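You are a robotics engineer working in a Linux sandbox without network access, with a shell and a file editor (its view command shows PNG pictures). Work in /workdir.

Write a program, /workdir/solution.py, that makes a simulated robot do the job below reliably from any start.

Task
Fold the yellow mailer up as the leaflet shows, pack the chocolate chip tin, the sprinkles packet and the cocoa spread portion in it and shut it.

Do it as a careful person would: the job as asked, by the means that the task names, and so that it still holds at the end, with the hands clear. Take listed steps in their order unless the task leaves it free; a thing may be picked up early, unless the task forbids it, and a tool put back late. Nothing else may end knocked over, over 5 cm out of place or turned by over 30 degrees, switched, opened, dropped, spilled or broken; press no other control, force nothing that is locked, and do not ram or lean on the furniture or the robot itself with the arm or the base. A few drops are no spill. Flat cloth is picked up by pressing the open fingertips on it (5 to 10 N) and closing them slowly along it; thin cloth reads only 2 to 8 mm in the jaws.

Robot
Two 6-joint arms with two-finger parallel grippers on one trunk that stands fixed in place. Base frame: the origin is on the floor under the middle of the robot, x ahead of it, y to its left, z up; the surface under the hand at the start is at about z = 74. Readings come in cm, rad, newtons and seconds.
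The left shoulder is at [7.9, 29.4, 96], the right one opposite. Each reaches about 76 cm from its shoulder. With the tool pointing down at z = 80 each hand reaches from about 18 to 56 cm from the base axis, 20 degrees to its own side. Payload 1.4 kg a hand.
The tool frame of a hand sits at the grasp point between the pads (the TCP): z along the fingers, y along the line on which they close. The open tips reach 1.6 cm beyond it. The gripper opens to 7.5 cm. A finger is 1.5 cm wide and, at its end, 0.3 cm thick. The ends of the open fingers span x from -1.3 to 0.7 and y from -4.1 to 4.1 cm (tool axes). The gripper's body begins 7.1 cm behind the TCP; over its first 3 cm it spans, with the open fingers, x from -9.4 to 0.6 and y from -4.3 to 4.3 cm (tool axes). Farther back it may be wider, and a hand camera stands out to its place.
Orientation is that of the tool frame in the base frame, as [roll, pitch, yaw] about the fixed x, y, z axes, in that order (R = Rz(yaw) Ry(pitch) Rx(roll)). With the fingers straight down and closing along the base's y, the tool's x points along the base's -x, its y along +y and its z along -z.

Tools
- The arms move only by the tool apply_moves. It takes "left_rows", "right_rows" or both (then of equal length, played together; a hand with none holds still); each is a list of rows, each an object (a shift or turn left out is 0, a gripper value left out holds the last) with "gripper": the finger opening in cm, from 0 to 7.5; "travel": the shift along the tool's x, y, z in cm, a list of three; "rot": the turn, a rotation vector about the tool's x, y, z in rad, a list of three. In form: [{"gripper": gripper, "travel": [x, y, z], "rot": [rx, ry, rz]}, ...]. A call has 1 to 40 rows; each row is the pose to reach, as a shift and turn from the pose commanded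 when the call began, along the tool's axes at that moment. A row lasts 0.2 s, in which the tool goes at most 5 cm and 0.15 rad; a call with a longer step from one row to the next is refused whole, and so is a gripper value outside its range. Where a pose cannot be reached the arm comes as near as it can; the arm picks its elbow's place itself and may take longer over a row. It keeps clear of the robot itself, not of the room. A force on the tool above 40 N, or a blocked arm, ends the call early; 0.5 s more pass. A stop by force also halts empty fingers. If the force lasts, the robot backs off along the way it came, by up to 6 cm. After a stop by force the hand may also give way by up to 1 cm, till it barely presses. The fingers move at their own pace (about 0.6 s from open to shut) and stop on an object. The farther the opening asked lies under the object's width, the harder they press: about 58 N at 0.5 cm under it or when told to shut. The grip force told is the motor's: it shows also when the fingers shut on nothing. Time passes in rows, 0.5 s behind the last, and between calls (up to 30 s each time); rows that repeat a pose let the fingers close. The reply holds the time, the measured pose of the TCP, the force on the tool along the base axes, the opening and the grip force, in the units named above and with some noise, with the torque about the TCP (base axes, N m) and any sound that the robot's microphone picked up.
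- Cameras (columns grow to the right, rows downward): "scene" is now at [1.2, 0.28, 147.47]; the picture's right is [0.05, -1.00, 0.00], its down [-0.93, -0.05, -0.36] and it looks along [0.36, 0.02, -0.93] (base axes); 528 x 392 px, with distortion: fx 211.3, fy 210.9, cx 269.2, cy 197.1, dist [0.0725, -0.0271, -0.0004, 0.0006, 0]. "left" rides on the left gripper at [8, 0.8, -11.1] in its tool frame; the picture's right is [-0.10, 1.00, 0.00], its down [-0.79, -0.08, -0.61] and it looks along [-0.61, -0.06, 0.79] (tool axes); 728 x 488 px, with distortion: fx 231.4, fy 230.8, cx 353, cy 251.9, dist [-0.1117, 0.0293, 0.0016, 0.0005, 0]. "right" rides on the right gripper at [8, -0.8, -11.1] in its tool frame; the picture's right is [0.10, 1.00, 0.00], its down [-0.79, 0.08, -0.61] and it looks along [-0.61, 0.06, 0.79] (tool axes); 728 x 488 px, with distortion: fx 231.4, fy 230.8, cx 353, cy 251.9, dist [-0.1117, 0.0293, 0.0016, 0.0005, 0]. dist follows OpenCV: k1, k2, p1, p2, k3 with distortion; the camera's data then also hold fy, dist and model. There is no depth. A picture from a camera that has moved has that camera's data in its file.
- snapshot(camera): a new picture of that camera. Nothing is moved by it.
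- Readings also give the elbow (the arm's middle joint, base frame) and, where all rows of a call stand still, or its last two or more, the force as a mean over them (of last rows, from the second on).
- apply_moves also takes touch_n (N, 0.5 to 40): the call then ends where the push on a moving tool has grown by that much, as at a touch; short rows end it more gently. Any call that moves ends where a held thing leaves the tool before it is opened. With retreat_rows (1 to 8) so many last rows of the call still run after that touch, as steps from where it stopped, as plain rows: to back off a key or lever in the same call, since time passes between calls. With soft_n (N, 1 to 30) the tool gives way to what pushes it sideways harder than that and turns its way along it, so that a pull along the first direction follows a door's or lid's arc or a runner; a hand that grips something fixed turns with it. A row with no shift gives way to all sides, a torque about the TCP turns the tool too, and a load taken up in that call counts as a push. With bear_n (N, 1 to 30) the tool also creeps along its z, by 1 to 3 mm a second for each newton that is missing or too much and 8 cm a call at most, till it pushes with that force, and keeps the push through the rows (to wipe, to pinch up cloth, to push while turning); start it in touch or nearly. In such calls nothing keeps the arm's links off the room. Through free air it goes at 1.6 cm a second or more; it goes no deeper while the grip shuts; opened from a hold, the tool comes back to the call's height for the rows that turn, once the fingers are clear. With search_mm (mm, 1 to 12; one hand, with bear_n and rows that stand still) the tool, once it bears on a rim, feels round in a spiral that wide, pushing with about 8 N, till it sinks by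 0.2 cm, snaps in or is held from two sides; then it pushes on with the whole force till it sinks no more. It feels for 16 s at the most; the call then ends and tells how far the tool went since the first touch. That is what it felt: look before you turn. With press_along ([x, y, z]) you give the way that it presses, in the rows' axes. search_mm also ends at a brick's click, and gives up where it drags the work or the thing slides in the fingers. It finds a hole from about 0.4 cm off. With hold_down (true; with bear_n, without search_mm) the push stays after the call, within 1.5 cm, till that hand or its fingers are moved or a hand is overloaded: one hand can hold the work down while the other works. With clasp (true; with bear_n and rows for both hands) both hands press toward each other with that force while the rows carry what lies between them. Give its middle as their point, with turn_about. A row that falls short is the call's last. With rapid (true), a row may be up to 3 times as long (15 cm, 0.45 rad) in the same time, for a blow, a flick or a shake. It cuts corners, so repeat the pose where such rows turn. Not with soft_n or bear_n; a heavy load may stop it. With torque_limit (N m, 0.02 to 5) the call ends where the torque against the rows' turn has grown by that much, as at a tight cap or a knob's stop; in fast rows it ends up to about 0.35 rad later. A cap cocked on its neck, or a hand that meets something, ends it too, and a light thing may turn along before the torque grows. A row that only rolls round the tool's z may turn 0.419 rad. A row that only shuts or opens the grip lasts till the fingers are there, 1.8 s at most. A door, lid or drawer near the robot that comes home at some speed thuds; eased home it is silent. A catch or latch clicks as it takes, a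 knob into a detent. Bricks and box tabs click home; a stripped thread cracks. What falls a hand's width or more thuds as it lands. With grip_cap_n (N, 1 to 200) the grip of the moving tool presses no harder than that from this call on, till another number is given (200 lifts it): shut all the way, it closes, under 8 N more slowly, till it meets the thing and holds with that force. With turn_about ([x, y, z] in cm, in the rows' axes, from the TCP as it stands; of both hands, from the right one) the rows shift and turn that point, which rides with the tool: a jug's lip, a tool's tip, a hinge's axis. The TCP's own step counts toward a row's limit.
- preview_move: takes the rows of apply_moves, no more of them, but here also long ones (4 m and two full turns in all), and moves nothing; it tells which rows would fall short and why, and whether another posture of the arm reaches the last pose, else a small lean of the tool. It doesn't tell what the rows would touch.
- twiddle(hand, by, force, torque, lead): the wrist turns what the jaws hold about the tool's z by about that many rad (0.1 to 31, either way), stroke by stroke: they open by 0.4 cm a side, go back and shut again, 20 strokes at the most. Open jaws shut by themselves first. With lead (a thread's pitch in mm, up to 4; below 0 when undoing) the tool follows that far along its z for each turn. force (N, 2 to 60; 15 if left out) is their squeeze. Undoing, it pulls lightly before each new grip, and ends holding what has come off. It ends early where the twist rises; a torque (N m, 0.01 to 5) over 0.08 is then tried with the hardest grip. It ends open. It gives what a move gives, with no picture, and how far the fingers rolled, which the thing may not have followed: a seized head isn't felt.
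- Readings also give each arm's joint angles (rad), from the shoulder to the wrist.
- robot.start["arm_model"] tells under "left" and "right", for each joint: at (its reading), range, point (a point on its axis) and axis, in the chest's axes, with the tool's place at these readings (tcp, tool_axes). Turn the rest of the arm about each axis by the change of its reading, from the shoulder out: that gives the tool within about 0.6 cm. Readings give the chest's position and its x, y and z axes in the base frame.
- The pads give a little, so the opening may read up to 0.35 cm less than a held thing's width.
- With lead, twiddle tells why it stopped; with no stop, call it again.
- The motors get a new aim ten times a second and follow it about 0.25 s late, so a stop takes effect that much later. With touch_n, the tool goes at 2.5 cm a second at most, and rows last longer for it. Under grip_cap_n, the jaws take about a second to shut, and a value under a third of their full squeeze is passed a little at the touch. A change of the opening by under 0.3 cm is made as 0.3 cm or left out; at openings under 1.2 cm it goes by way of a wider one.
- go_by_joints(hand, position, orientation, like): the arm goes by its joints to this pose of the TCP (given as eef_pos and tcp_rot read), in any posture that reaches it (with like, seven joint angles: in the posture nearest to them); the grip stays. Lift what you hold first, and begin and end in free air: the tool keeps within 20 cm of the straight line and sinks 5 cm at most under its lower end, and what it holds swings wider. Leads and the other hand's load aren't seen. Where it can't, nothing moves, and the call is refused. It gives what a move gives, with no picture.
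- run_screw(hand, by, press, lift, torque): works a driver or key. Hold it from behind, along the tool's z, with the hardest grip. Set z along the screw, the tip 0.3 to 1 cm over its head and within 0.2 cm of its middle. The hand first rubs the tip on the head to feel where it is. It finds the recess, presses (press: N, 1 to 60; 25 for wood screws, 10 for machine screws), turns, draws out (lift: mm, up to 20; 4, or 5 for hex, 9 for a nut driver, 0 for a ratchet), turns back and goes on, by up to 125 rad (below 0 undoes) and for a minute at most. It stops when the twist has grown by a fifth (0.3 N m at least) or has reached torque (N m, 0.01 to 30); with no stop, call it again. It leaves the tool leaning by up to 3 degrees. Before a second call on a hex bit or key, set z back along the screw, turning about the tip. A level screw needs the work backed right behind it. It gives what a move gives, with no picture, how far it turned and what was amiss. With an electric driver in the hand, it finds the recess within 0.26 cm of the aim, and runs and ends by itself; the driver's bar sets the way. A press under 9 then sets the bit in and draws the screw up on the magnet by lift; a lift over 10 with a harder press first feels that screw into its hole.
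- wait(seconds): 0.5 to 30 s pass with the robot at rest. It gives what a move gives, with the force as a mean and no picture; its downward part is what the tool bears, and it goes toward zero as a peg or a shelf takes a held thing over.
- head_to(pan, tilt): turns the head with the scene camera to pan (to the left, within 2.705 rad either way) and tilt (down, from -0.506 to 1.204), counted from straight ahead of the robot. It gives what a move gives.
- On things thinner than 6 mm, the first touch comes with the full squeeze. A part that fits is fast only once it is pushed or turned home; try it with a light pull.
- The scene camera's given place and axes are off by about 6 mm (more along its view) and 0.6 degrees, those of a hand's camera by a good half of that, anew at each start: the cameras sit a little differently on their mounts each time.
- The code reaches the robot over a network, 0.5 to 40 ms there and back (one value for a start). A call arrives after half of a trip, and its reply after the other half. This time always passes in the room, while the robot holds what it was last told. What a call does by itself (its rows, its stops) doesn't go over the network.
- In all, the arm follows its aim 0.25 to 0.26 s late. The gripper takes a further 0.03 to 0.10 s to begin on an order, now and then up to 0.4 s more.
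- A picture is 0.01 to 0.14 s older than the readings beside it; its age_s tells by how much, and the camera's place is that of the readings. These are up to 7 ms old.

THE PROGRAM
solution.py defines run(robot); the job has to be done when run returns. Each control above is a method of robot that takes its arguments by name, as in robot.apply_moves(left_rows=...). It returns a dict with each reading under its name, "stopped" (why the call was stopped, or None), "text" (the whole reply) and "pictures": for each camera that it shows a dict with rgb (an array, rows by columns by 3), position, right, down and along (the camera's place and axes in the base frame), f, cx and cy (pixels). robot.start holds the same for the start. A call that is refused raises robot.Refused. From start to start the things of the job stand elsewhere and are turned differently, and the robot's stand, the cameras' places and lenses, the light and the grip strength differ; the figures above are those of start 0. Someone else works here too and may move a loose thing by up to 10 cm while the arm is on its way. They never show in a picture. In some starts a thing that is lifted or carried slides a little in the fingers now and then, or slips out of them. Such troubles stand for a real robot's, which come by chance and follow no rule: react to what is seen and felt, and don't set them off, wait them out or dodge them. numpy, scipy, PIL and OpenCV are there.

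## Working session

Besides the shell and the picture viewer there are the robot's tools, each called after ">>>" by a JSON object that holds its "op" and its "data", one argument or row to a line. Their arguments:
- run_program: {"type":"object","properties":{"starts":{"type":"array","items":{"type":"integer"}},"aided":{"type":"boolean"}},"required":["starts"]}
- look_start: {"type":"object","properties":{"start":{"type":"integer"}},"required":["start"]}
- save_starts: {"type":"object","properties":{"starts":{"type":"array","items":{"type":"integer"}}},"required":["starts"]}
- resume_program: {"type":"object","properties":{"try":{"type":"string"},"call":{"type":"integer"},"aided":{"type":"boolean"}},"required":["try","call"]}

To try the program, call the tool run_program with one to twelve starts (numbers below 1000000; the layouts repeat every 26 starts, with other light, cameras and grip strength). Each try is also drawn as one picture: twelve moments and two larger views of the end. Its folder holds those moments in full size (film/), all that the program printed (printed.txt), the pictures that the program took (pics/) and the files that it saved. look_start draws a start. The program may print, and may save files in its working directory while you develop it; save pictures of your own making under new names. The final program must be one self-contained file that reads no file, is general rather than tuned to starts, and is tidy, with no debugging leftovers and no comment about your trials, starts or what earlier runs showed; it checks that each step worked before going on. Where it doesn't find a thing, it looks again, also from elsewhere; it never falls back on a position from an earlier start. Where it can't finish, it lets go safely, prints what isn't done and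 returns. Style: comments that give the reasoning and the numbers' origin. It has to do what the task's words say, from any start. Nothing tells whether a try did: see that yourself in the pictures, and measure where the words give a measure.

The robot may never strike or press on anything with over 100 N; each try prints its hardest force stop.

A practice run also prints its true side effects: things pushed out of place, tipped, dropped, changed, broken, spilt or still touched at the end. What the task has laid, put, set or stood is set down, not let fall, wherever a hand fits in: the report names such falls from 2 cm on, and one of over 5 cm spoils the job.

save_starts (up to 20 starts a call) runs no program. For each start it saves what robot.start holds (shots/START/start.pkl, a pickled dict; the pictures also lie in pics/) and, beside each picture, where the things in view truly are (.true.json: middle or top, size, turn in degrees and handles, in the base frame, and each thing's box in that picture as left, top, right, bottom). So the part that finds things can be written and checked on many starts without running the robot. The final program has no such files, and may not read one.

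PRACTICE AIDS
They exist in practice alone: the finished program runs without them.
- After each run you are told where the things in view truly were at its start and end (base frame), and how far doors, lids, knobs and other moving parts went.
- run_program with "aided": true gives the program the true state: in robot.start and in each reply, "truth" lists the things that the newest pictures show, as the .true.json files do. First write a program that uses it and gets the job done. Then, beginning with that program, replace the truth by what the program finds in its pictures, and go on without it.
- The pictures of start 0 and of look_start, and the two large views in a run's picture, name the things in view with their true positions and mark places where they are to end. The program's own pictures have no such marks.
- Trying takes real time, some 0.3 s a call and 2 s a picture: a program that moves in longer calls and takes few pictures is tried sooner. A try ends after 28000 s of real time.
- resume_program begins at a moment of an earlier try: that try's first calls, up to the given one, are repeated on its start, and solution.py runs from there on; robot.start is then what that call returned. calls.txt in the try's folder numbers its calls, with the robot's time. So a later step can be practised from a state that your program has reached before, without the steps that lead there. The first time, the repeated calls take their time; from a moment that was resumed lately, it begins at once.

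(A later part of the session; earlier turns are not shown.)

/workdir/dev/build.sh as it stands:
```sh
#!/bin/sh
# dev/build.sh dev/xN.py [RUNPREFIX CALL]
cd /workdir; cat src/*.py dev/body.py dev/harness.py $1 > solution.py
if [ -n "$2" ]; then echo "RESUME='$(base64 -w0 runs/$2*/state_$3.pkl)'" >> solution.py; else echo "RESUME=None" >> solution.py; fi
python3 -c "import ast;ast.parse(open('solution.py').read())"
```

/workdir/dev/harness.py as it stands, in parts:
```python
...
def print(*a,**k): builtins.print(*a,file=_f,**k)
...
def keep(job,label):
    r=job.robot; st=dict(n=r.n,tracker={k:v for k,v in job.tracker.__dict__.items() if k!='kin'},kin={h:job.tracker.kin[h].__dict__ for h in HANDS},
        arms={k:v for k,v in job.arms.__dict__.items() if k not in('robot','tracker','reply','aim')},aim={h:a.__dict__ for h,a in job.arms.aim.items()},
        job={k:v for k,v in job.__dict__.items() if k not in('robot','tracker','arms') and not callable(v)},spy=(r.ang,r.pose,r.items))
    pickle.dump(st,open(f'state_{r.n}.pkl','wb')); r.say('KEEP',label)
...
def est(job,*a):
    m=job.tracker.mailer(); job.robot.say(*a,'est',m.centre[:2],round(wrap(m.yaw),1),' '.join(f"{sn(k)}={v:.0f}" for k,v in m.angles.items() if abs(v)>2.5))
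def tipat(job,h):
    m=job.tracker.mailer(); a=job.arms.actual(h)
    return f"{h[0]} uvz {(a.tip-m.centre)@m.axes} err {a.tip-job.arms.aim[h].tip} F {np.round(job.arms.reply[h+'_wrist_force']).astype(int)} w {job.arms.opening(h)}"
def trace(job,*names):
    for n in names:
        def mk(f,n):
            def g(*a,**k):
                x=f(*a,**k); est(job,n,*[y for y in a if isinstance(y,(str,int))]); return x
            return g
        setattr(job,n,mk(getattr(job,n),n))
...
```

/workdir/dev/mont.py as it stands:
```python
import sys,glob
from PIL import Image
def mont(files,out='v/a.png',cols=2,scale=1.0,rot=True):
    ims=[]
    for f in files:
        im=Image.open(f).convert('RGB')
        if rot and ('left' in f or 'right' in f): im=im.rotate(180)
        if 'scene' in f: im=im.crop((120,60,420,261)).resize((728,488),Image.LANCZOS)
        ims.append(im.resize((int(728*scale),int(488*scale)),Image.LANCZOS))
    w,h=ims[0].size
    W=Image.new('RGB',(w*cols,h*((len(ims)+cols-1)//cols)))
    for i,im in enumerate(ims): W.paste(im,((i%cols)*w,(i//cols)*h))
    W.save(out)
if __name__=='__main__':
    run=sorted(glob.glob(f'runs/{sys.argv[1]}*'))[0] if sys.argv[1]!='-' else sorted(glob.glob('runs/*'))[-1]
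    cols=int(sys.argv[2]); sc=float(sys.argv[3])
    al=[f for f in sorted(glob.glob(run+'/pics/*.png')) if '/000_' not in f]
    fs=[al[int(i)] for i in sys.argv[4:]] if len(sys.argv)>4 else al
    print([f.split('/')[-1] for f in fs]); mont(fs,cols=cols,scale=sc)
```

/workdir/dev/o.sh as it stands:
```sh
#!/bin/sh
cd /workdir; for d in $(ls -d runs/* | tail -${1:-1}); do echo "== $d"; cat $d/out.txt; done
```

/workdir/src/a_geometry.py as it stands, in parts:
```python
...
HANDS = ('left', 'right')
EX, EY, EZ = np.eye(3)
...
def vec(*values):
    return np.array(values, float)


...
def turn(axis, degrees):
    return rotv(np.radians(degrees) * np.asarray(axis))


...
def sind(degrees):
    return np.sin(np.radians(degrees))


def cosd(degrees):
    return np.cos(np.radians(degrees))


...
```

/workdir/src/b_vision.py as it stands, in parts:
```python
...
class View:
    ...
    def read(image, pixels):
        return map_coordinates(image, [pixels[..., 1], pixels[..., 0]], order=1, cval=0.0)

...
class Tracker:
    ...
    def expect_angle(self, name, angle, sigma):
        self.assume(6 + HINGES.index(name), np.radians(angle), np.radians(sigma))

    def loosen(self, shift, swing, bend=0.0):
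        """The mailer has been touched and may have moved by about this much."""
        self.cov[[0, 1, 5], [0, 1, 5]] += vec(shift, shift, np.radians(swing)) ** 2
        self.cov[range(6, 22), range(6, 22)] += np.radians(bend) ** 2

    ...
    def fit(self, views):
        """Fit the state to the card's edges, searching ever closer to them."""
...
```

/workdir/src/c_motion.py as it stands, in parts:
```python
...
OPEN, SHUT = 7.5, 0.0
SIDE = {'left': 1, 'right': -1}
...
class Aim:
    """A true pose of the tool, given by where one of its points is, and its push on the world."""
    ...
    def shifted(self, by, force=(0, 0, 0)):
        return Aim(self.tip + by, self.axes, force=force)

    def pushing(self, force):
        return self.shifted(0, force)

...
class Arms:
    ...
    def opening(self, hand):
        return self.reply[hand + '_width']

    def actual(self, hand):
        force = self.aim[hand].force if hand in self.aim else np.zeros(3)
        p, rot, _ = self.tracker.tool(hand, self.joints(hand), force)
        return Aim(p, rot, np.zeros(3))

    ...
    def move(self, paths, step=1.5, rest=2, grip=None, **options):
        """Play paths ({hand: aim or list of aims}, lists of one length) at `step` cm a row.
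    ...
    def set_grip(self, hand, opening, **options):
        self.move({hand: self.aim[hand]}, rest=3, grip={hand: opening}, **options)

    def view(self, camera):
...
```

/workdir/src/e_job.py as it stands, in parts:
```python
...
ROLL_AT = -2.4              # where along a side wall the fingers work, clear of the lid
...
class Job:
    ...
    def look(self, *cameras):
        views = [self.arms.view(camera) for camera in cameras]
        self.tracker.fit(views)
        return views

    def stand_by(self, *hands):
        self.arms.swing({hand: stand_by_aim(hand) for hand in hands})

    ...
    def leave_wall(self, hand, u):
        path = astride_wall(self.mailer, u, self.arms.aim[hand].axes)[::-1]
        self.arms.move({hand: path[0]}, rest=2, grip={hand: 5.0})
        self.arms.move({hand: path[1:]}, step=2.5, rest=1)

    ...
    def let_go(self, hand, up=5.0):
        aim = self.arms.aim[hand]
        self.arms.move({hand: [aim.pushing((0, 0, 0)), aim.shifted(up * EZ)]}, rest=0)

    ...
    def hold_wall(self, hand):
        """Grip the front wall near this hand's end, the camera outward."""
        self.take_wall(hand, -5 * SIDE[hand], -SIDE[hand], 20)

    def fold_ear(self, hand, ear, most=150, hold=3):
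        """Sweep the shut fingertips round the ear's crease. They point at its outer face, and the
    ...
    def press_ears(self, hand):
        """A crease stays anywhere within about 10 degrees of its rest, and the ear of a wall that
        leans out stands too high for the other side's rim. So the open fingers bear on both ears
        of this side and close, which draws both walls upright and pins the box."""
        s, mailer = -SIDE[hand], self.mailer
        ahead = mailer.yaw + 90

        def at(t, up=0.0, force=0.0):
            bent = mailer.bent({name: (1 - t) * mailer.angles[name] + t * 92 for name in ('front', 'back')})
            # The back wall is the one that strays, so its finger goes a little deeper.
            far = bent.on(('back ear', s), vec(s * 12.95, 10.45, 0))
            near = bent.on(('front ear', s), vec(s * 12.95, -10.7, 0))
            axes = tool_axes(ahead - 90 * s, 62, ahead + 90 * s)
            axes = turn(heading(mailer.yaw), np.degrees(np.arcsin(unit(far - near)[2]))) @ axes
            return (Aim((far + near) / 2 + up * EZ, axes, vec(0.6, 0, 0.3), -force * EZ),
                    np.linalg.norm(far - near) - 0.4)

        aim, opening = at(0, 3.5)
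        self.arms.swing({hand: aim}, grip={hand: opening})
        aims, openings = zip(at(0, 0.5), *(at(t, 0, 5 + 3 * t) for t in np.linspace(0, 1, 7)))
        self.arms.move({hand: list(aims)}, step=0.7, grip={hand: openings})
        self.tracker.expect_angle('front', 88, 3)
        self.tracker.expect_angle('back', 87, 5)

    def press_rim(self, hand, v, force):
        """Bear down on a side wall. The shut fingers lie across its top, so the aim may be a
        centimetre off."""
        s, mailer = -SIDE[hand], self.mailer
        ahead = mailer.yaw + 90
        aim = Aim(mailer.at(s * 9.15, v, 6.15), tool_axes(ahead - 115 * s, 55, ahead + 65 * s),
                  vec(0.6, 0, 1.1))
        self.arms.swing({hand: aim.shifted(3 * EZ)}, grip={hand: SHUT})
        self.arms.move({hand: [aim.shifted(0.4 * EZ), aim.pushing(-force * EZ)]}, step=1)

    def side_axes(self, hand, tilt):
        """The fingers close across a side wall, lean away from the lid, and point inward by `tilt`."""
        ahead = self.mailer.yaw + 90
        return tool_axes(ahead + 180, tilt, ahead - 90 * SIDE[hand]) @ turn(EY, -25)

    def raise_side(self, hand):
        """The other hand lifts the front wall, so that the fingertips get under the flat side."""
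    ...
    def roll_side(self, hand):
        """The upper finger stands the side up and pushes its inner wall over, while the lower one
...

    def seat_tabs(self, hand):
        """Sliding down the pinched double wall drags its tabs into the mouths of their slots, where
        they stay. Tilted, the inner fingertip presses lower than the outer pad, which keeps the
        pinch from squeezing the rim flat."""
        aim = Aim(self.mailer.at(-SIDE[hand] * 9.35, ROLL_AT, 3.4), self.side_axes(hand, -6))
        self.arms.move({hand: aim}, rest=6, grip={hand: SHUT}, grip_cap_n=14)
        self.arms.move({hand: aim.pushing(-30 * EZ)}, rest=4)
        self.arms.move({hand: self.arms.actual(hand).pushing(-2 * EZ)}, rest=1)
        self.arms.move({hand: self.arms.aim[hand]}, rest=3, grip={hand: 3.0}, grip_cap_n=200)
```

>>> {"op": "resume_program", "data": {
  "try": "runs/050_start6",
  "call": 147,
  "aided": true
}}

```text
start 6: the program ran to its end; ended at 395 s after 21 calls; force stops 0; side effects: none; picture: runs/051_start6/film.png
truly, at the start (base frame, cm): yellow mailer middle [46.2, 19.1, 74.1], turned -93.0 degrees; chocolate chip tin middle [41.1, -17.7, 75.1], turned -37.0 degrees; yellow mailer inside top [46.6, 19.1, 74.2], turned -93.0 degrees; sprinkles packet middle [53.4, -8.6, 75.0], turned 103.0 degrees; cocoa spread portion middle [54.7, 49.7, 74.9], turned 1.0 degrees; yellow mailer right front ear middle [37.1, 7.8, 74.1], turned to -0.0 degrees (shut 90.0, open 0.0); yellow mailer left front ear middle [38.5, 31.4, 74.1], turned to -0.0 degrees (shut 90.0, open 0.0); yellow mailer right inner wall middle [45.1, 0.1, 74.1], turned to 0.0 degrees (shut 90.0, open 0.0); yellow mailer right wall top middle [45.3, 3.3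, 74.1], turned to 0.0 degrees (shut 90.0, open 0.0); yellow mailer front wall middle [37.7, 19.6, 74.1], turned to 0.0 degrees (shut 90.0, open 0.0); yellow mailer right outer wall middle [45.5, 6.5, 74.1], turned to -0.0 degrees (shut 90.0, open 0.0); yellow mailer left outer wall middle [47.0, 31.7, 74.1], turned to -0.0 degrees (shut 90.0, open 0.0); yellow mailer left wall top middle [47.1, 34.9, 74.1], turned to 0.0 degrees (shut 90.0, open 0.0); yellow mailer left inner wall middle [47.3, 38.1, 74.1], turned to 0.0 degrees (shut 90.0, open 0.0); yellow mailer left back ear middle [55.3, 30.4, 74.1], turned to 0.0 degrees (shut 90.0, open 0.0); yellow mailer right back ear middle [54.0, 6.8, 74.1], turned to 0.0 degrees (shut 90.0, open 0.0)
truly, at the end (base frame, cm): yellow mailer middle [41.7, 0.2, 74.1], turned -92.0 degrees; chocolate chip tin middle [38.0, -24.9, 75.1], turned -66.0 degrees; yellow mailer inside top [42.1, 0.2, 74.2], turned -92.0 degrees; sprinkles packet middle [42.8, -26.1, 75.0], turned -169.0 degrees; yellow mailer left inner wall middle [42.0, 10.9, 80.5], turned to 62.0 degrees (shut 90.0, open 0.0); yellow mailer left lid wing middle [48.8, 11.1, 85.7], turned to 0.9 degrees (shut 90.0, open 0.0); yellow mailer left wall top middle [42.0, 13.6, 79.0], turned to 40.8 degrees (shut 90.0, open 0.0); yellow mailer left front ear middle [38.4, 10.0, 77.2], turned to 82.2 degrees (shut 90.0, open 0.0); yellow mailer left back ear middle [45.4, 9.8, 77.2], turned to 82.3 degrees (shut 90.0, open 0.0); yellow mailer left outer wall middle [42.0, 11.7, 76.5], turned to 51.1 degrees (shut 90.0, open 0.0); yellow mailer lid middle [48.6, 0.1, 85.5], turned to -0.2 degrees (shut 90.0, open 0.0); yellow mailer tuck flap middle [49.4, 0.0,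 93.6], turned to 1.1 degrees (shut 90.0, open 0.0); yellow mailer front wall middle [35.7, 0.4, 77.0], turned to 83.5 degrees (shut 90.0, open 0.0); yellow mailer back wall middle [47.6, 0.1, 77.1], turned to 83.6 degrees (shut 90.0, open 0.0); yellow mailer right lid wing middle [48.3, -10.9, 85.7], turned to 0.2 degrees (shut 90.0, open 0.0); yellow mailer right back ear middle [45.0, -10.1, 77.2], turned to 68.6 degrees (shut 90.0, open 0.0)
truly, parts that move: yellow mailer right front ear turns from 90 (shut) to 0 (open) degrees: -0 at the start, -0 to 82.3 on the way, 67.2 at the end; yellow mailer left front ear turns from 90 (shut) to 0 (open) degrees: -0 at the start, -0 to 90.1 on the way, 82.2 at the end; yellow mailer right inner wall turns from 90 (shut) to 0 (open) degrees: 0 at the start, 0 to 0.2 on the way, 0.2 at the end; yellow mailer right wall top turns from 90 (shut) to 0 (open) degrees: 0 at the start, -0.2 to 0 on the way, -0.2 at the end; yellow mailer front wall turns from 90 (shut) to 0 (open) degrees: 0 at the start, 0 to 90.6 on the way, 83.5 at the end; yellow mailer right outer wall turns from 90 (shut) to 0 (open) degrees: -0 at the start, -0 to 2 on the way, 0.3 at the end; yellow mailer left outer wall turns from 90 (shut) to 0 (open) degrees: -0 at the start, -0 to 90.4 on the way, 51.1 at the end; yellow mailer left wall top turns from 90 (shut) to 0 (open) degrees: 0 at the start, 0 to 74.2 on the way, 40.8 at the end
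```

```bash
cd /workdir && sh dev/o.sh
```

```text
== runs/051_start6
#148 t350 est [41.9   0.13] -91.4 front=85 back=69 fe+=80 be+=80 fe-=80 be-=80 o-=34 | ([41.4, 0.0, 74.1], -92.0, 0) fe+=82 fe-=81 front=84 o-=32 be-=77 be+=79 back=69
#150 t357 press_ears right est [41.9   0.13] -91.4 front=88 back=87 fe+=80 be+=80 fe-=80 be-=80 o-=34 | ([41.4, 0.1, 74.1], -92.0, 0) fe+=81 fe-=81 front=84? o-=20 be-=77? be+=76 back=88
r uvz [8.81 0.1  4.85] err [ 0.1  -0.22  0.17] F [-4  0 11] w 3.37
#151 t357 est [41.8   0.04] -92.0 front=86 back=87 fe+=80 be+=80 fe-=80 be-=80 o-=33 | ([41.4, 0.1, 74.1], -92.0, 0) fe+=81 fe-=81 front=84? o-=20 be-=77? be+=76 back=88
#151 t357 KEEP pressed | ([41.4, 0.1, 74.1], -92.0, 0) fe+=81 fe-=81 front=84? o-=20 be-=77? be+=76 back=88
#152 t365 roll_side left est [41.8   0.04] -92.0 front=86 back=87 fe+=80 be+=80 fe-=80 be-=80 o-=90 t-=75 i-=100 | ([41.5, 0.0, 74.2], -91.0, 1) fe+=76 fe-=89 front=82 o-=89 t-=69 i-=89 be-=90 be+=74 back=88?
#153 t365 KEEP rolled | ([41.5, 0.0, 74.2], -91.0, 1) fe+=76 fe-=89 front=82 o-=89 t-=69 i-=89 be-=90 be+=74 back=88?
#157 t374 seat_tabs left est [41.8   0.04] -92.0 front=86 back=87 fe+=80 be+=80 fe-=80 be-=80 o-=90 t-=75 i-=100 | ([41.6, 0.0, 74.1], -92.0, 0) fe+=72 fe-=89 front=83 o-=89 t-=65 i-=98 be-=90 be+=69 back=88?
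#158 t374 KEEP seated | ([41.6, 0.0, 74.1], -92.0, 0) fe+=72 fe-=89 front=83 o-=89 t-=65 i-=98 be-=90 be+=69 back=88?
#160 t376 est [41.77 -0.01] -92.1 front=86 back=88 fe+=80 be+=80 fe-=80 be-=80 o-=90 t-=75 i-=100 | ([41.6, 0.2, 74.2], -92.0, 0) fe+=69 fe-=82 front=83? o-=51 t-=42 i-=62 be-=88? be+=67 back=88?
#162 t383 press_rim left 0 27 est [41.77 -0.01] -92.1 front=86 back=88 fe+=80 be+=80 fe-=80 be-=80 o-=90 t-=75 i-=100 | ([41.6, 0.2, 74.1], -92.0, 0) fe+=67 fe-=84 front=83? o-=51 t-=38 i-=79 be-=89 be+=65 back=88?
clicks 0 l uvz [-8.62 -0.61  5.63] err [-0.9   0.13 -0.64] F [ 0 -2 28] w 0.0
#168 t395 KEEP left side | ([41.7, 0.2, 74.1], -92.0, 0) fe+=67 fe-=82 front=84 o-=51 t-=41 i-=62 be-=82? be+=69 back=84
#168 t395 end | ([41.7, 0.2, 74.1], -92.0, 0) fe+=67 fe-=82 front=84 o-=51 t-=41 i-=62 be-=82? be+=69 back=84
```

```bash
cd /workdir && python3 dev/mont.py 051 2 0.8 2 3 && sed -n '150,160p' runs/051_start6/calls.txt; cat dev/x11.py; ls runs | tail -12; cat runs/048*/out.txt | cut -c1-220
```

```text
['186_right.png', '188_left.png']
150 356.7 s apply_moves
151 356.7 s snapshot
152 365.3 s apply_moves
153 365.4 s snapshot
154 367.7 s apply_moves
155 370.6 s apply_moves
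156 372.8 s apply_moves
157 374.3 s apply_moves
158 374.3 s snapshot
159 376.1 s apply_moves
160 376.1 s snapshot
def draw_lid(job,hand,angle=99):
    self=job; s, mailer = -SIDE[hand], self.mailer
    ahead = mailer.yaw + 90
    axes = tool_axes(ahead + 100 * s, 55, ahead + 70 * s)
    far = pad(np.sign(axes[:, 1] @ heading(ahead)), OPEN)
    def at(angle, u, point=TIP):
        return Aim(mailer.bent({'back': angle}).on(('wing', s), vec(s * u, 18.5, 0)), axes, point)
    now = mailer.angles['back']
    self.arms.swing({hand: at(now, 17.5)}, grip={hand: OPEN})
    self.arms.move({hand: [at(now, 12), at(now, 11.5, far), at(angle, 11.5, far)]}, rest=2)
    return [at(82, 12), at(82, 17.5)]
def trial(job):
    hand='left'; V=-2.4
    A,T,r=job.arms,job.tracker,job.robot; o=OTHER[hand]; s=-SIDE[hand]; m=job.mailer; ahead=m.yaw+90
    def lean(t): return tool_axes(ahead+180,t,ahead+90*s)@turn(EY,-12)
    def bent(a,phi): return m.bent({('outer',s):a,('rim',s):min(phi*.8,90),('inner',s):phi-min(phi*.8,90)})
    def up(R,w): return pad(np.sign(R[:,1]@heading(ahead+90*s)),w)
    def show(*a): A.view(hand); r.say(*a,tipat(job,hand))
    path=[];ws=[]
    for a in(20,30,40,50,60,70,80,90):
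        w=np.interp(a,[50,90],[0,6.2]); gap=np.interp(a,[0,40,60],[1.5,.5,.3])
        path.append(Aim(bent(a,0).on(('inner',s),vec(s*20.2,V,-gap)),lean(50),up(lean(50),w))); ws.append(w)
    def over(p): return Aim(bent(90,p).on(('inner',s),vec(s*20.2,V,-.15)),lean(50),up(lean(50),6.2))
    A.move({hand:path},grip={hand:ws},step=1)
    A.move({hand:[over(p) for p in(15,30,45,60,75)]},step=1); show('75')
    def wedge(p):
        b=bent(90,p); P=b.on(('inner',s),vec(s*20.2,V,-.08)); Q=b.on(('outer',s),vec(s*11.5,V,-.08)); d=P-Q; w=np.linalg.norm(d)
        return Aim((P+Q)/2,lean(np.degrees(np.arcsin(d[2]/w)) if p<170 else 0)),w
    a,w=wedge(100); A.move({hand:a},grip={hand:w},step=.7); show(100)
    job.leave_wall(o,5); show('free')
    out=draw_lid(job,o); A.view(o); show('lid'); keep(job,'lid')
    for ps in((110,),(120,),(135,),(150,),(165,)):
        path,ws=zip(*map(wedge,ps)); A.move({hand:list(path)},grip={hand:ws},step=.7); show(ps)
    A.move({hand:wedge(180)[0]},grip={hand:0},rest=5); show('pinch'); keep(job,'pinch')
    A.set_grip(hand,2.5); show('open')
040_start9
041_start4
042_start4
043_start4
044_start4
045_start9
046_start4
047_start4
048_start4
049_start6
050_start6
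051_start6
   moved 192 ['_run_code', 'set_grip', 'move'] ([40.2, -0.1, 74.1], -99.0, 0)
193 open l uvz [-9.78 -3.97  0.13] err [-1.49  0.68 -1.18] F [ 0 -1  3] w 3.52 74.7 104.5 179.2 front 82.8 89.7 ([40.2, -0.1, 74.1], -99.0, 0)
194 up l uvz [-9.48 -6.09  8.14] err [-0.12  0.03  0.02] F [ 0  1 -1] w 3.52 74.7 104.5 179.2 front 82.9 89.7 ([40.1, 0.0, 74.1], -99.0, 0)
195 10s l uvz [-9.48 -6.09  8.14] err [-0.12  0.03  0.02] F [ 0  1 -1] w 3.52 74.7 104.5 179.2 front 82.9 89.7 ([40.1, 0.0, 74.1], -99.0, 0)
198 over l uvz [-8.7  -0.81  6.25] err [-0.1   0.11 -0.18] F [0 0 1] w 0.0 74.1 105.0 179.1 front 82.9 89.7 ([40.1, 0.0, 74.1], -99.0, 0)
199 2 l uvz [-8.63 -0.81  6.12] err [-0.11  0.05  0.19] F [-3  2  6] w 0.0 74.7 104.4 179.1 front 83.0 89.9 ([40.1, 0.0, 74.1], -99.0, 0)
200 4 l uvz [-8.58 -0.8   6.08] err [-0.11 -0.01  0.15] F [-2  2  8] w 0.0 77.2 102.0 179.2 front 83.1 90.0 ([40.1, 0.0, 74.1], -99.0, 0)
201 7 l uvz [-8.47 -0.77  6.12] err [-0.09 -0.11  0.19] F [-2  1 12] w 0.0 80.9 98.3 179.2 front 83.3 89.9 ([40.1, 0.0, 74.1], -99.0, 0)
202 10 l uvz [-8.54 -0.83  5.98] err [-0.15 -0.04  0.05] F [-4  1 15] w 0.0 86.4 92.9 179.3 front 83.7 90.0 ([40.1, 0.0, 74.1], -99.0, 0)
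   ! 203 None ['heard: click, click']
203 15 l uvz [-8.51 -0.92  5.92] err [-0.24 -0.06 -0.01] F [-1 -1 19] w 0.0 88.9 91.6 180.5 front 86.7 90.3 ([40.1, 0.0, 74.1], -99.0, 0)
204 20 l uvz [-8.52 -1.2   5.48] err [-0.51 -0.   -0.46] F [ 0 -1 20] w 0.0 89.7 90.7 180.4 front 86.8 90.4 ([40.1, 0.0, 74.1], -99.0, 0)
206 off l uvz [-8.47 -0.63  9.1 ] err [ 0.04 -0.14  0.27] F [ 0  0 -1] w 0.0 88.6 90.7 179.3 front 86.8 89.5 ([40.2, -0.2, 74.1], -99.0, 0)
#207 t457 end | ([40.2, -0.2, 74.1], -99.0, 0) fe+=84 fe-=90 front=87? o-=90 t-=89 i-=91 be+=77 back=73? be-=90 w-=10
```

View /workdir/v/a.png

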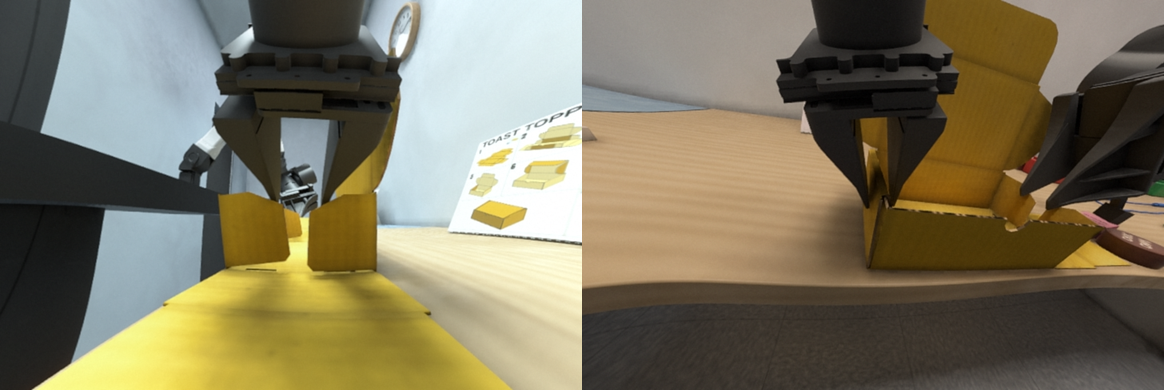

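```bash
cd /workdir
cat > dev/x15.py <<'E'
def trial(job):
    A,T,r=job.arms,job.tracker,job.robot; hand='left'; s=-1; m=job.mailer
    def show(*a): print(r.n,*a,tipat(job,hand),'g',A.reply[hand+'_grasp_force'],'t',r.ang['rim',s],'phi',round(r.ang['rim',s]+r.ang['inner',s],1),'o',r.ang['outer',s],'front',r.ang['front'],r.pose,'tilt',round(np.degrees(np.arcsin(A.actual(hand).axes[2,1])),1))
    L=3.3
    def at(th,f):
        R=job.side_axes(hand,-th); w=.6*cosd(th)+L*sind(abs(th))
        out=np.sign(R[:,1]@m.axes[:,0]*s)
        tip=m.at(s*9.65,ROLL_AT,6.05)+job.side_axes(hand,-th)@turn(EY,25)@vec(0,-out*w/2,L)
        return Aim(tip,R,force=-f*EZ)
    A.move({hand:at(0,0)},rest=4,grip={hand:SHUT}); show('pinch')
    for th in(0,5,10,15,20,25,30):
        A.move({hand:at(th,12)},rest=3,step=.3); show(th)
        if A.clicks>=2: break
    A.view(hand)
    A.move({hand:at(0,3)},rest=2,step=.3); show('back')
    A.set_grip(hand,3); show('open')
E
sh dev/build.sh dev/x15.py 051_start6 153
```

```text
(no output)
```

>>> {"op": "resume_program", "data": {
  "try": "runs/051_start6",
  "call": 153,
  "aided": true
}}

```text
start 6: the program ran to its end; ended at 375 s after 7 calls; force stops 0; side effects: tb box right front ear is still touched; tb box right back ear is still touched; picture: runs/052_start6/film.png
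truly, at the start (base frame, cm): yellow mailer middle [46.2, 19.1, 74.1], turned -93.0 degrees; chocolate chip tin middle [41.1, -17.7, 75.1], turned -37.0 degrees; yellow mailer inside top [46.6, 19.1, 74.2], turned -93.0 degrees; sprinkles packet middle [53.4, -8.6, 75.0], turned 103.0 degrees; cocoa spread portion middle [54.7, 49.7, 74.9], turned 1.0 degrees; yellow mailer right front ear middle [37.1, 7.8, 74.1], turned to -0.0 degrees (shut 90.0, open 0.0); yellow mailer left front ear middle [38.5, 31.4, 74.1], turned to -0.0 degrees (shut 90.0, open 0.0); yellow mailer right inner wall middle [45.1, 0.1, 74.1], turned to 0.0 degrees (shut 90.0, open 0.0); yellow mailer right wall top middle [45.3, 3.3, 74.1], turned to 0.0 degrees (shut 90.0, open 0.0); yellow mailer front wall middle [37.7, 19.6, 74.1], turned to 0.0 degrees (shut 90.0, open 0.0); yellow mailer right outer wall middle [45.5, 6.5, 74.1], turned to -0.0 degrees (shut 90.0, open 0.0); yellow mailer left outer wall middle [47.0, 31.7, 74.1], turned to -0.0 degrees (shut 90.0, open 0.0); yellow mailer left wall top middle [47.1, 34.9, 74.1], turned to 0.0 degrees (shut 90.0, open 0.0); yellow mailer left inner wall middle [47.3, 38.1, 74.1], turned to 0.0 degrees (shut 90.0, open 0.0); yellow mailer left back ear middle [55.3, 30.4, 74.1], turned to 0.0 degrees (shut 90.0, open 0.0); yellow mailer right back ear middle [54.0, 6.8, 74.1], turned to 0.0 degrees (shut 90.0, open 0.0)
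truly, at the end (base frame, cm): yellow mailer middle [41.6, 0.5, 74.1], turned -92.0 degrees; chocolate chip tin middle [38.0, -24.9, 75.1], turned -66.0 degrees; yellow mailer inside top [42.0, 0.5, 74.2], turned -92.0 degrees; sprinkles packet middle [42.8, -26.1, 75.0], turned -169.0 degrees; cocoa spread portion middle [54.7, 49.7, 74.9], turned 1.0 degrees; yellow mailer left front ear middle [38.4, 10.0, 77.2], turned to 89.5 degrees (shut 90.0, open 0.0); yellow mailer left wall top middle [41.9, 9.9, 80.1], turned to 84.3 degrees (shut 90.0, open 0.0); yellow mailer left inner wall middle [41.9, 9.6, 77.2], turned to 95.0 degrees (shut 90.0, open 0.0); yellow mailer left outer wall middle [41.9, 10.1, 77.1], turned to 89.6 degrees (shut 90.0, open 0.0); yellow mailer right front ear middle [37.6, -9.7, 77.2], turned to 66.7 degrees (shut 90.0, open 0.0); yellow mailer right back ear middle [44.6, -10.0, 76.9], turned to 63.6 degrees (shut 90.0, open 0.0); yellow mailer right outer wall middle [41.2, -12.1, 74.1], turned to 0.5 degrees (shut 90.0, open 0.0); yellow mailer right wall top middle [41.1, -15.3, 74.2], turned to -0.2 degrees (shut 90.0, open 0.0); yellow mailer right lid wing middle [46.6, -10.7, 85.7], turned to 0.2 degrees (shut 90.0, open 0.0); yellow mailer right inner wall middle [40.9, -18.5, 74.2], turned to 0.2 degrees (shut 90.0, open 0.0); yellow mailer front wall middle [35.7, 0.7, 77.1], turned to 84.0 degrees (shut 90.0, open 0.0)
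truly, parts that move: yellow mailer right front ear turns from 90 (shut) to 0 (open) degrees: -0 at the start, -0 to 82.3 on the way, 66.7 at the end; yellow mailer left front ear turns from 90 (shut) to 0 (open) degrees: -0 at the start, -0 to 90.1 on the way, 89.5 at the end; yellow mailer right inner wall turns from 90 (shut) to 0 (open) degrees: 0 at the start, 0 to 0.2 on the way, 0.2 at the end; yellow mailer right wall top turns from 90 (shut) to 0 (open) degrees: 0 at the start, -0.2 to 0 on the way, -0.2 at the end; yellow mailer front wall turns from 90 (shut) to 0 (open) degrees: 0 at the start, 0 to 84 on the way, 84 at the end; yellow mailer right outer wall turns from 90 (shut) to 0 (open) degrees: -0 at the start, -0 to 0.7 on the way, 0.5 at the end; yellow mailer left outer wall turns from 90 (shut) to 0 (open) degrees: -0 at the start, -0 to 90.4 on the way, 89.6 at the end; yellow mailer left wall top turns from 90 (shut) to 0 (open) degrees: 0 at the start, 0 to 88.8 on the way, 84.3 at the end
```

```bash
cd /workdir && sh dev/o.sh
```

```text
== runs/052_start6
   moved 154 ['_run_module_as_main', '_run_code', 'move'] ([41.6, 0.5, 74.1], -92.0, 0)
154 pinch l uvz [-9.45 -2.17  3.14] err [0.23 0.1  0.39] F [-2  1  4] w 0.59 g 44.6 t 80.0 phi 180.4 o 90.3 front 81.9 ([41.6, 0.5, 74.1], -92.0, 0) tilt -0.0
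155 0 l uvz [-9.27 -2.17  3.17] err [ 0.22 -0.08  0.42] F [ 0  0 12] w 0.59 g 44.3 t 80.0 phi 180.4 o 90.3 front 81.9 ([41.6, 0.5, 74.1], -92.0, 0) tilt -0.3
156 5 l uvz [-9.29 -2.23  3.09] err [ 0.15 -0.21  0.36] F [-2  5 15] w 0.63 g 47.9 t 82.9 phi 180.5 o 90.4 front 81.9 ([41.6, 0.5, 74.1], -92.0, 0) tilt 2.7
   ! 157 None ['heard: click, click']
157 10 l uvz [-9.37 -2.22  3.08] err [ 0.16 -0.28  0.38] F [-1  7 16] w 0.79 g 55.4 t 88.8 phi 180.4 o 90.4 front 83.7 ([41.6, 0.5, 74.1], -92.0, 0) tilt 6.7
159 back l uvz [-9.45 -2.12  3.17] err [0.28 0.09 0.41] F [ 1 -1  3] w 0.59 g 44.4 t 85.4 phi 180.4 o 89.9 front 83.7 ([41.6, 0.5, 74.1], -92.0, 0) tilt -0.2
160 open l uvz [-9.67 -2.76  2.75] err [-0.35  0.34  0.  ] F [1 0 0] w 3.0 g 0.0 t 84.3 phi 179.3 o 89.6 front 83.7 ([41.6, 0.5, 74.1], -92.0, 0) tilt -0.1
#160 t375 end | ([41.6, 0.5, 74.1], -92.0, 0) fe+=67 fe-=90 front=84? o-=90 t-=84 i-=95 be-=90 be+=64 back=88?
```

```bash
cd /workdir
python3 - <<'E'
s=open('src/e_job.py').read()
a=s.index('    def seat_tabs(self, hand):')
s=s[:a]+'''    def seat_tabs(self, hand):
        """The tabs are a push fit. Rolling the pinched double wall outward about its top shears
        the inner wall down by a millimetre or two. True if both tabs were heard to click."""
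        s, mailer, depth = -SIDE[hand], self.mailer, 3.3

        def at(roll, force):
            axes = self.side_axes(hand, -roll)
            inward = -np.sign(axes[:, 1] @ mailer.axes[:, 0] * s)
            half = (0.6 * cosd(roll) + depth * sind(roll)) / 2
            return Aim(mailer.at(s * 9.65, ROLL_AT, 6.05) + axes @ turn(EY, 25) @ vec(0, inward * half, depth),
                       axes, force=-force * EZ)

        wanted = self.arms.clicks + 2
        for _ in range(3):
            self.arms.move({hand: at(0, 0)}, rest=4, grip={hand: SHUT})
            for roll in (12, 18, 24):
                if self.arms.clicks < wanted:
                    self.arms.move({hand: at(roll, 12)}, step=0.3, rest=3)
            self.arms.move({hand: self.arms.actual(hand).pushing(-2 * EZ)}, rest=0)
            self.arms.set_grip(hand, 3.0)
            if self.arms.clicks >= wanted:
                break
        return self.arms.clicks >= wanted
'''
s=s.replace('''        self.tracker.expect_angle('front', 88, 3)
        self.tracker.expect_angle('back', 87, 5)
''','''        self.tracker.expect_angle('front', 88, 3)
        self.tracker.expect_angle('back', 87, 5)

    def leave_ears(self, hand):
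        """The ears creep outward under the sloping fingers, so they are dragged back in."""
        self.arms.move({hand: self.arms.aim[hand].shifted(2 * SIDE[hand] * self.mailer.axes[:, 0], -4 * EZ)},
                       step=0.5, rest=1)
        self.let_go(hand)
''')
open('src/e_job.py','w').write(s)
E
cat > dev/x15.py <<'E'
def trial(job):
    A,T,r=job.arms,job.tracker,job.robot
    trace(job,'hold_wall','leave_wall','raise_side','roll_side','seat_tabs','leave_ears','press_rim')
    def latched(s):
        for n in('outer','rim','inner'): T.expect_angle((n,s),90,.5)
        for n in('front ear','back ear'): T.expect_angle((n,s),90,.5)
    print(job.seat_tabs('left')); job.let_go('left',7); latched(-1)
    job.leave_ears('right'); job.stand_by('right')
    T.loosen(.4,1.5); T.expect_angle('back',86,3); T.expect_angle('front',86,3); job.look('left','scene'); keep(job,'left side')
    job.hold_wall('left'); job.raise_side('right'); T.loosen(.3,1); job.look('left'); est(job); job.roll_side('right'); A.view('right'); keep(job,'rolled')
    print(job.seat_tabs('right')); A.view('right'); job.let_go('right',7); latched(1)
    job.stand_by('right'); job.leave_wall('left',-5); job.stand_by('left'); T.loosen(.4,1.5); job.look('scene'); est(job); keep(job,'sides')
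E
sh dev/build.sh dev/x15.py 051_start6 153
```

```text
(no output)
```

>>> {"op": "resume_program", "data": {
  "try": "runs/051_start6",
  "call": 153,
  "aided": true
}}

```text
start 6: the program ran to its end; ended at 413 s after 23 calls; force stops 0; side effects: tb box front is still touched; tb box right front ear is still touched; picture: runs/053_start6/film.png
truly, at the start (base frame, cm): yellow mailer middle [46.2, 19.1, 74.1], turned -93.0 degrees; chocolate chip tin middle [41.1, -17.7, 75.1], turned -37.0 degrees; yellow mailer inside top [46.6, 19.1, 74.2], turned -93.0 degrees; sprinkles packet middle [53.4, -8.6, 75.0], turned 103.0 degrees; cocoa spread portion middle [54.7, 49.7, 74.9], turned 1.0 degrees; yellow mailer right front ear middle [37.1, 7.8, 74.1], turned to -0.0 degrees (shut 90.0, open 0.0); yellow mailer left front ear middle [38.5, 31.4, 74.1], turned to -0.0 degrees (shut 90.0, open 0.0); yellow mailer right inner wall middle [45.1, 0.1, 74.1], turned to 0.0 degrees (shut 90.0, open 0.0); yellow mailer right wall top middle [45.3, 3.3, 74.1], turned to 0.0 degrees (shut 90.0, open 0.0); yellow mailer front wall middle [37.7, 19.6, 74.1], turned to 0.0 degrees (shut 90.0, open 0.0); yellow mailer right outer wall middle [45.5, 6.5, 74.1], turned to -0.0 degrees (shut 90.0, open 0.0); yellow mailer left outer wall middle [47.0, 31.7, 74.1], turned to -0.0 degrees (shut 90.0, open 0.0); yellow mailer left wall top middle [47.1, 34.9, 74.1], turned to 0.0 degrees (shut 90.0, open 0.0); yellow mailer left inner wall middle [47.3, 38.1, 74.1], turned to 0.0 degrees (shut 90.0, open 0.0); yellow mailer left back ear middle [55.3, 30.4, 74.1], turned to 0.0 degrees (shut 90.0, open 0.0); yellow mailer right back ear middle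 [54.0, 6.8, 74.1], turned to 0.0 degrees (shut 90.0, open 0.0)
truly, at the end (base frame, cm): yellow mailer middle [42.6, 2.7, 74.1], turned -92.0 degrees; chocolate chip tin middle [38.4, -22.3, 75.1], turned -87.0 degrees; yellow mailer inside top [43.0, 2.7, 74.2], turned -92.0 degrees; sprinkles packet middle [43.4, -26.0, 75.0], turned -177.0 degrees; yellow mailer right front ear middle [39.2, -6.6, 76.9], turned to 88.4 degrees (shut 90.0, open 0.0); yellow mailer front wall middle [37.1, 2.8, 77.1], turned to 90.7 degrees (shut 90.0, open 0.0); yellow mailer right outer wall middle [42.2, -9.9, 74.1], turned to 0.7 degrees (shut 90.0, open 0.0); yellow mailer left inner wall middle [42.9, 11.8, 77.2], turned to 94.9 degrees (shut 90.0, open 0.0); yellow mailer left outer wall middle [42.9, 12.3, 77.1], turned to 89.6 degrees (shut 90.0, open 0.0); yellow mailer left wall top middle [42.9, 12.0, 80.1], turned to 84.4 degrees (shut 90.0, open 0.0); yellow mailer right back ear middle [45.7, -7.9, 77.0], turned to 63.6 degrees (shut 90.0, open 0.0); yellow mailer right wall top middle [42.1, -13.1, 74.3], turned to 22.5 degrees (shut 90.0, open 0.0); yellow mailer left back ear middle [46.1, 11.9, 77.0], turned to 89.5 degrees (shut 90.0, open 0.0); yellow mailer right inner wall middle [42.0, -16.1, 75.5], turned to -0.9 degrees (shut 90.0, open 0.0); yellow mailer right lid wing middle [48.1, -8.5, 85.7], turned to 0.2 degrees (shut 90.0, open 0.0); yellow mailer back wall middle [48.3, 2.5, 77.1], turned to 88.7 degrees (shut 90.0, open 0.0)
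truly, parts that move: yellow mailer right front ear turns from 90 (shut) to 0 (open) degrees: -0 at the start, -0 to 90.2 on the way, 88.4 at the end; yellow mailer left front ear turns from 90 (shut) to 0 (open) degrees: -0 at the start, -0 to 90 on the way, 89.5 at the end; yellow mailer right inner wall turns from 90 (shut) to 0 (open) degrees: 0 at the start, -0.9 to 9.4 on the way, -0.9 at the end; yellow mailer right wall top turns from 90 (shut) to 0 (open) degrees: 0 at the start, -0.2 to 22.5 on the way, 22.5 at the end; yellow mailer front wall turns from 90 (shut) to 0 (open) degrees: 0 at the start, 0 to 90.7 on the way, 90.7 at the end; yellow mailer right outer wall turns from 90 (shut) to 0 (open) degrees: -0 at the start, -0 to 5.9 on the way, 0.7 at the end; yellow mailer left outer wall turns from 90 (shut) to 0 (open) degrees: -0 at the start, -0 to 90.4 on the way, 89.6 at the end; yellow mailer left wall top turns from 90 (shut) to 0 (open) degrees: 0 at the start, 0 to 91 on the way, 84.4 at the end
```

```bash
cd /workdir && sh dev/o.sh | cut -c1-260
```

```text
== runs/053_start6
   moved 154 ['_run_code', 'seat_tabs', 'move'] ([41.6, 0.5, 74.1], -92.0, 0)
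   ! 155 None ['heard: click, click']
#157 t372 seat_tabs left est [41.8   0.04] -92.0 front=86 back=87 fe+=80 be+=80 fe-=80 be-=80 o-=90 t-=75 i-=100 | ([41.6, 0.5, 74.4], -92.0, 2) fe+=67 fe-=90 front=84 o+=2 o-=90 t-=84 i-=95 be-=90? be+=64 back=88?
True
   moved 159 ['_run_code', 'leave_ears', 'move'] ([42.2, 2.6, 74.1], -92.0, 0)
#160 t376 leave_ears right est [41.8   0.04] -92.0 front=86 back=87 fe+=80 be+=80 fe-=90 be-=90 o-=90 t-=90 i-=90 | ([42.2, 2.6, 74.1], -93.0, 0) fe+=66 fe-=90 front=87 o-=90 t-=84 i-=95 be-=90? be+=63 back=88?
#163 t384 KEEP left side | ([42.2, 2.6, 74.1], -93.0, 0) fe+=66 fe-=90? front=87 o-=90 t-=84 i-=95 be-=90? be+=63 back=91
#167 t391 hold_wall left est [42.25  2.35] -92.8 front=87 back=91 fe+=79 be+=79 fe-=90 be-=90 o-=90 t-=90 i-=90 | ([42.2, 2.6, 74.1], -93.0, 0) fe+=66 fe-=90 front=90 o-=90 t-=84 i-=95 be-=90? be+=63 back=91
#171 t401 raise_side right est [42.25  2.35] -92.8 front=87 back=91 fe+=79 be+=79 fe-=90 be-=90 o-=90 t-=90 i-=90 | ([42.5, 2.6, 74.2], -93.0, 1) fe+=66 fe-=90 i+=9 t+=10 front=90 o+=6 o-=90 t-=84 i-=95 be-=90? be+=63 back=89
#172 t401 est [42.35  2.14] -92.8 front=87 back=91 fe+=79 be+=78 fe-=90 be-=90 o-=90 t-=90 i-=90 | ([42.5, 2.6, 74.2], -93.0, 1) fe+=66 fe-=90? i+=9 t+=10 front=90 o+=6 o-=90 t-=84 i-=95 be-=90? be+=63 back=89
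#173 t410 roll_side right est [42.35  2.14] -92.8 front=87 back=91 fe+=79 be+=78 o+=90 t+=75 i+=100 fe-=90 be-=90 o-=90 t-=90 i-=90 | ([42.5, 2.7, 74.2], -93.0, 1) fe+=76 fe-=90? t+=22 front=89 o-=90 t-=84 i-=95 be-=90? be+=64 back=89
#174 t410 KEEP rolled | ([42.5, 2.7, 74.2], -93.0, 1) fe+=76 fe-=90? t+=22 front=89 o-=90 t-=84 i-=95 be-=90 be+=64 back=89?
   ! 176 None ['right hand out of reach, approached as far as the arm can: row 3 (row 3: the arm would meet the other arm; short by 1.1 cm and 0.07 rad)']
   hands close 176 0.6 j5 j5
    print(job.seat_tabs('right')); A.view('right'); job.let_go('right',7); latched(1)
  File "solution.py", line 1324, in g
    x=f(*a,**k); est(job,n,*[y for y in a if isinstance(y,(str,int))]); return x
  File "solution.py", line 1210, in seat_tabs
    self.arms.move({hand: at(roll, 12)}, step=0.3, rest=3)
  File "solution.py", line 718, in move
    self.play(rows, jaws, options)
  File "solution.py", line 754, in play
    raise Failed(self.reply['stopped'] or 'an arm fell short of its path')
<run_path>.Failed: an arm fell short of its path

#176 t413 end | ([42.6, 2.7, 74.1], -92.0, 0) fe+=88 fe-=90? t+=22 front=91 o-=90 t-=84 i-=95 be-=90 be+=64 back=89?
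```

```bash
cd /workdir && python3 - <<'E'
s=open('src/e_job.py').read()
a=s.index('    def leave_ears(self, hand):'); b=s.index('    def press_rim(')
s=s[:a]+s[b:]
open('src/e_job.py','w').write(s)
E
cat > dev/x15.py <<'E'
def latched(T,s):
    for n in('outer','rim','inner'): T.expect_angle((n,s),90,.5)
    for n in('front ear','back ear'): T.expect_angle((n,s),90,.5)
def trial(job):
    A,T,r=job.arms,job.tracker,job.robot
    trace(job,'hold_wall','leave_wall','raise_side','roll_side','seat_tabs','fold_ear','press_rim')
    for ear in('front ear','back ear'): T.expect_angle((ear,1),66,8)
    job.hold_wall('left')
    for ear in('front ear','back ear'): job.fold_ear('right',ear,162); T.loosen(.3,1); job.look('right')
    est(job); keep(job,'refolded')
    job.raise_side('right'); T.loosen(.3,1); job.look('left'); est(job); job.roll_side('right'); A.view('right'); keep(job,'rolled')
    if r.ang['outer',1]<80: return
    job.leave_wall('left',-5); job.stand_by('left')
    print(job.seat_tabs('right')); A.view('right'); job.let_go('right',7); latched(T,1)
    job.stand_by('right'); T.loosen(.5,3); job.look('scene'); est(job); keep(job,'sides')
    for h in HANDS:
        job.press_rim(h,0,20); print(tipat(job,h)); job.let_go(h); T.loosen(.3,1); job.look(h); est(job); job.stand_by(h)
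    job.look('scene'); keep(job,'pressed')
E
sh dev/build.sh dev/x15.py 053_start6 163
```

```text
(no output)
```

>>> {"op": "resume_program", "data": {
  "try": "runs/053_start6",
  "call": 163,
  "aided": true
}}

```text
start 6: the program ran to its end; ended at 506 s after 51 calls; force stops 0; side effects: none; picture: runs/054_start6/film.png
truly, at the start (base frame, cm): yellow mailer middle [46.2, 19.1, 74.1], turned -93.0 degrees; chocolate chip tin middle [41.1, -17.7, 75.1], turned -37.0 degrees; yellow mailer inside top [46.6, 19.1, 74.2], turned -93.0 degrees; sprinkles packet middle [53.4, -8.6, 75.0], turned 103.0 degrees; cocoa spread portion middle [54.7, 49.7, 74.9], turned 1.0 degrees; yellow mailer right front ear middle [37.1, 7.8, 74.1], turned to -0.0 degrees (shut 90.0, open 0.0); yellow mailer left front ear middle [38.5, 31.4, 74.1], turned to -0.0 degrees (shut 90.0, open 0.0); yellow mailer right inner wall middle [45.1, 0.1, 74.1], turned to 0.0 degrees (shut 90.0, open 0.0); yellow mailer right wall top middle [45.3, 3.3, 74.1], turned to 0.0 degrees (shut 90.0, open 0.0); yellow mailer front wall middle [37.7, 19.6, 74.1], turned to 0.0 degrees (shut 90.0, open 0.0); yellow mailer right outer wall middle [45.5, 6.5, 74.1], turned to -0.0 degrees (shut 90.0, open 0.0); yellow mailer left outer wall middle [47.0, 31.7, 74.1], turned to -0.0 degrees (shut 90.0, open 0.0); yellow mailer left wall top middle [47.1, 34.9, 74.1], turned to 0.0 degrees (shut 90.0, open 0.0); yellow mailer left inner wall middle [47.3, 38.1, 74.1], turned to 0.0 degrees (shut 90.0, open 0.0); yellow mailer left back ear middle [55.3, 30.4, 74.1], turned to 0.0 degrees (shut 90.0, open 0.0); yellow mailer right back ear middle [54.0, 6.8, 74.1],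 turned to 0.0 degrees (shut 90.0, open 0.0)
truly, at the end (base frame, cm): yellow mailer middle [43.0, 4.5, 74.1], turned -93.0 degrees; chocolate chip tin middle [37.9, -24.8, 75.1], turned -66.0 degrees; yellow mailer inside top [43.4, 4.5, 74.2], turned -93.0 degrees; sprinkles packet middle [48.6, -29.3, 75.0], turned -167.0 degrees; cocoa spread portion middle [54.7, 49.7, 74.9], turned 1.0 degrees; yellow mailer left lid wing middle [49.4, 15.1, 85.7], turned to 0.9 degrees (shut 90.0, open 0.0); yellow mailer left wall top middle [43.6, 13.9, 80.1], turned to 96.9 degrees (shut 90.0, open 0.0); yellow mailer left outer wall middle [43.6, 14.1, 77.1], turned to 89.6 degrees (shut 90.0, open 0.0); yellow mailer left inner wall middle [43.6, 13.6, 77.1], turned to 83.4 degrees (shut 90.0, open 0.0); yellow mailer left back ear middle [46.8, 13.7, 77.0], turned to 89.5 degrees (shut 90.0, open 0.0); yellow mailer right lid wing middle [48.0, -6.8, 85.7], turned to 3.0 degrees (shut 90.0, open 0.0); yellow mailer tuck flap middle [48.9, 4.1, 93.8], turned to 1.1 degrees (shut 90.0, open 0.0); yellow mailer right wall top middle [42.5, -4.9, 80.1], turned to 96.6 degrees (shut 90.0, open 0.0); yellow mailer front wall middle [37.4, 4.8, 77.1], turned to 89.2 degrees (shut 90.0, open 0.0); yellow mailer lid middle [48.8, 4.2, 85.6], turned to 0.0 degrees (shut 90.0, open 0.0); yellow mailer right front ear middle [39.3, -4.7, 77.0], turned to 89.5 degrees (shut 90.0, open 0.0)
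truly, parts that move: yellow mailer right front ear turns from 90 (shut) to 0 (open) degrees: -0 at the start, -0 to 153.5 on the way, 89.5 at the end; yellow mailer left front ear turns from 90 (shut) to 0 (open) degrees: -0 at the start, -0 to 90 on the way, 89.5 at the end; yellow mailer right inner wall turns from 90 (shut) to 0 (open) degrees: 0 at the start, 0 to 121.1 on the way, 83.8 at the end; yellow mailer right wall top turns from 90 (shut) to 0 (open) degrees: 0 at the start, -0.2 to 101.2 on the way, 96.6 at the end; yellow mailer front wall turns from 90 (shut) to 0 (open) degrees: 0 at the start, 0 to 91.3 on the way, 89.2 at the end; yellow mailer right outer wall turns from 90 (shut) to 0 (open) degrees: -0 at the start, -0 to 90.5 on the way, 89.6 at the end; yellow mailer left outer wall turns from 90 (shut) to 0 (open) degrees: -0 at the start, -0 to 90.4 on the way, 89.6 at the end; yellow mailer left wall top turns from 90 (shut) to 0 (open) degrees: 0 at the start, 0 to 97 on the way, 96.9 at the end
```

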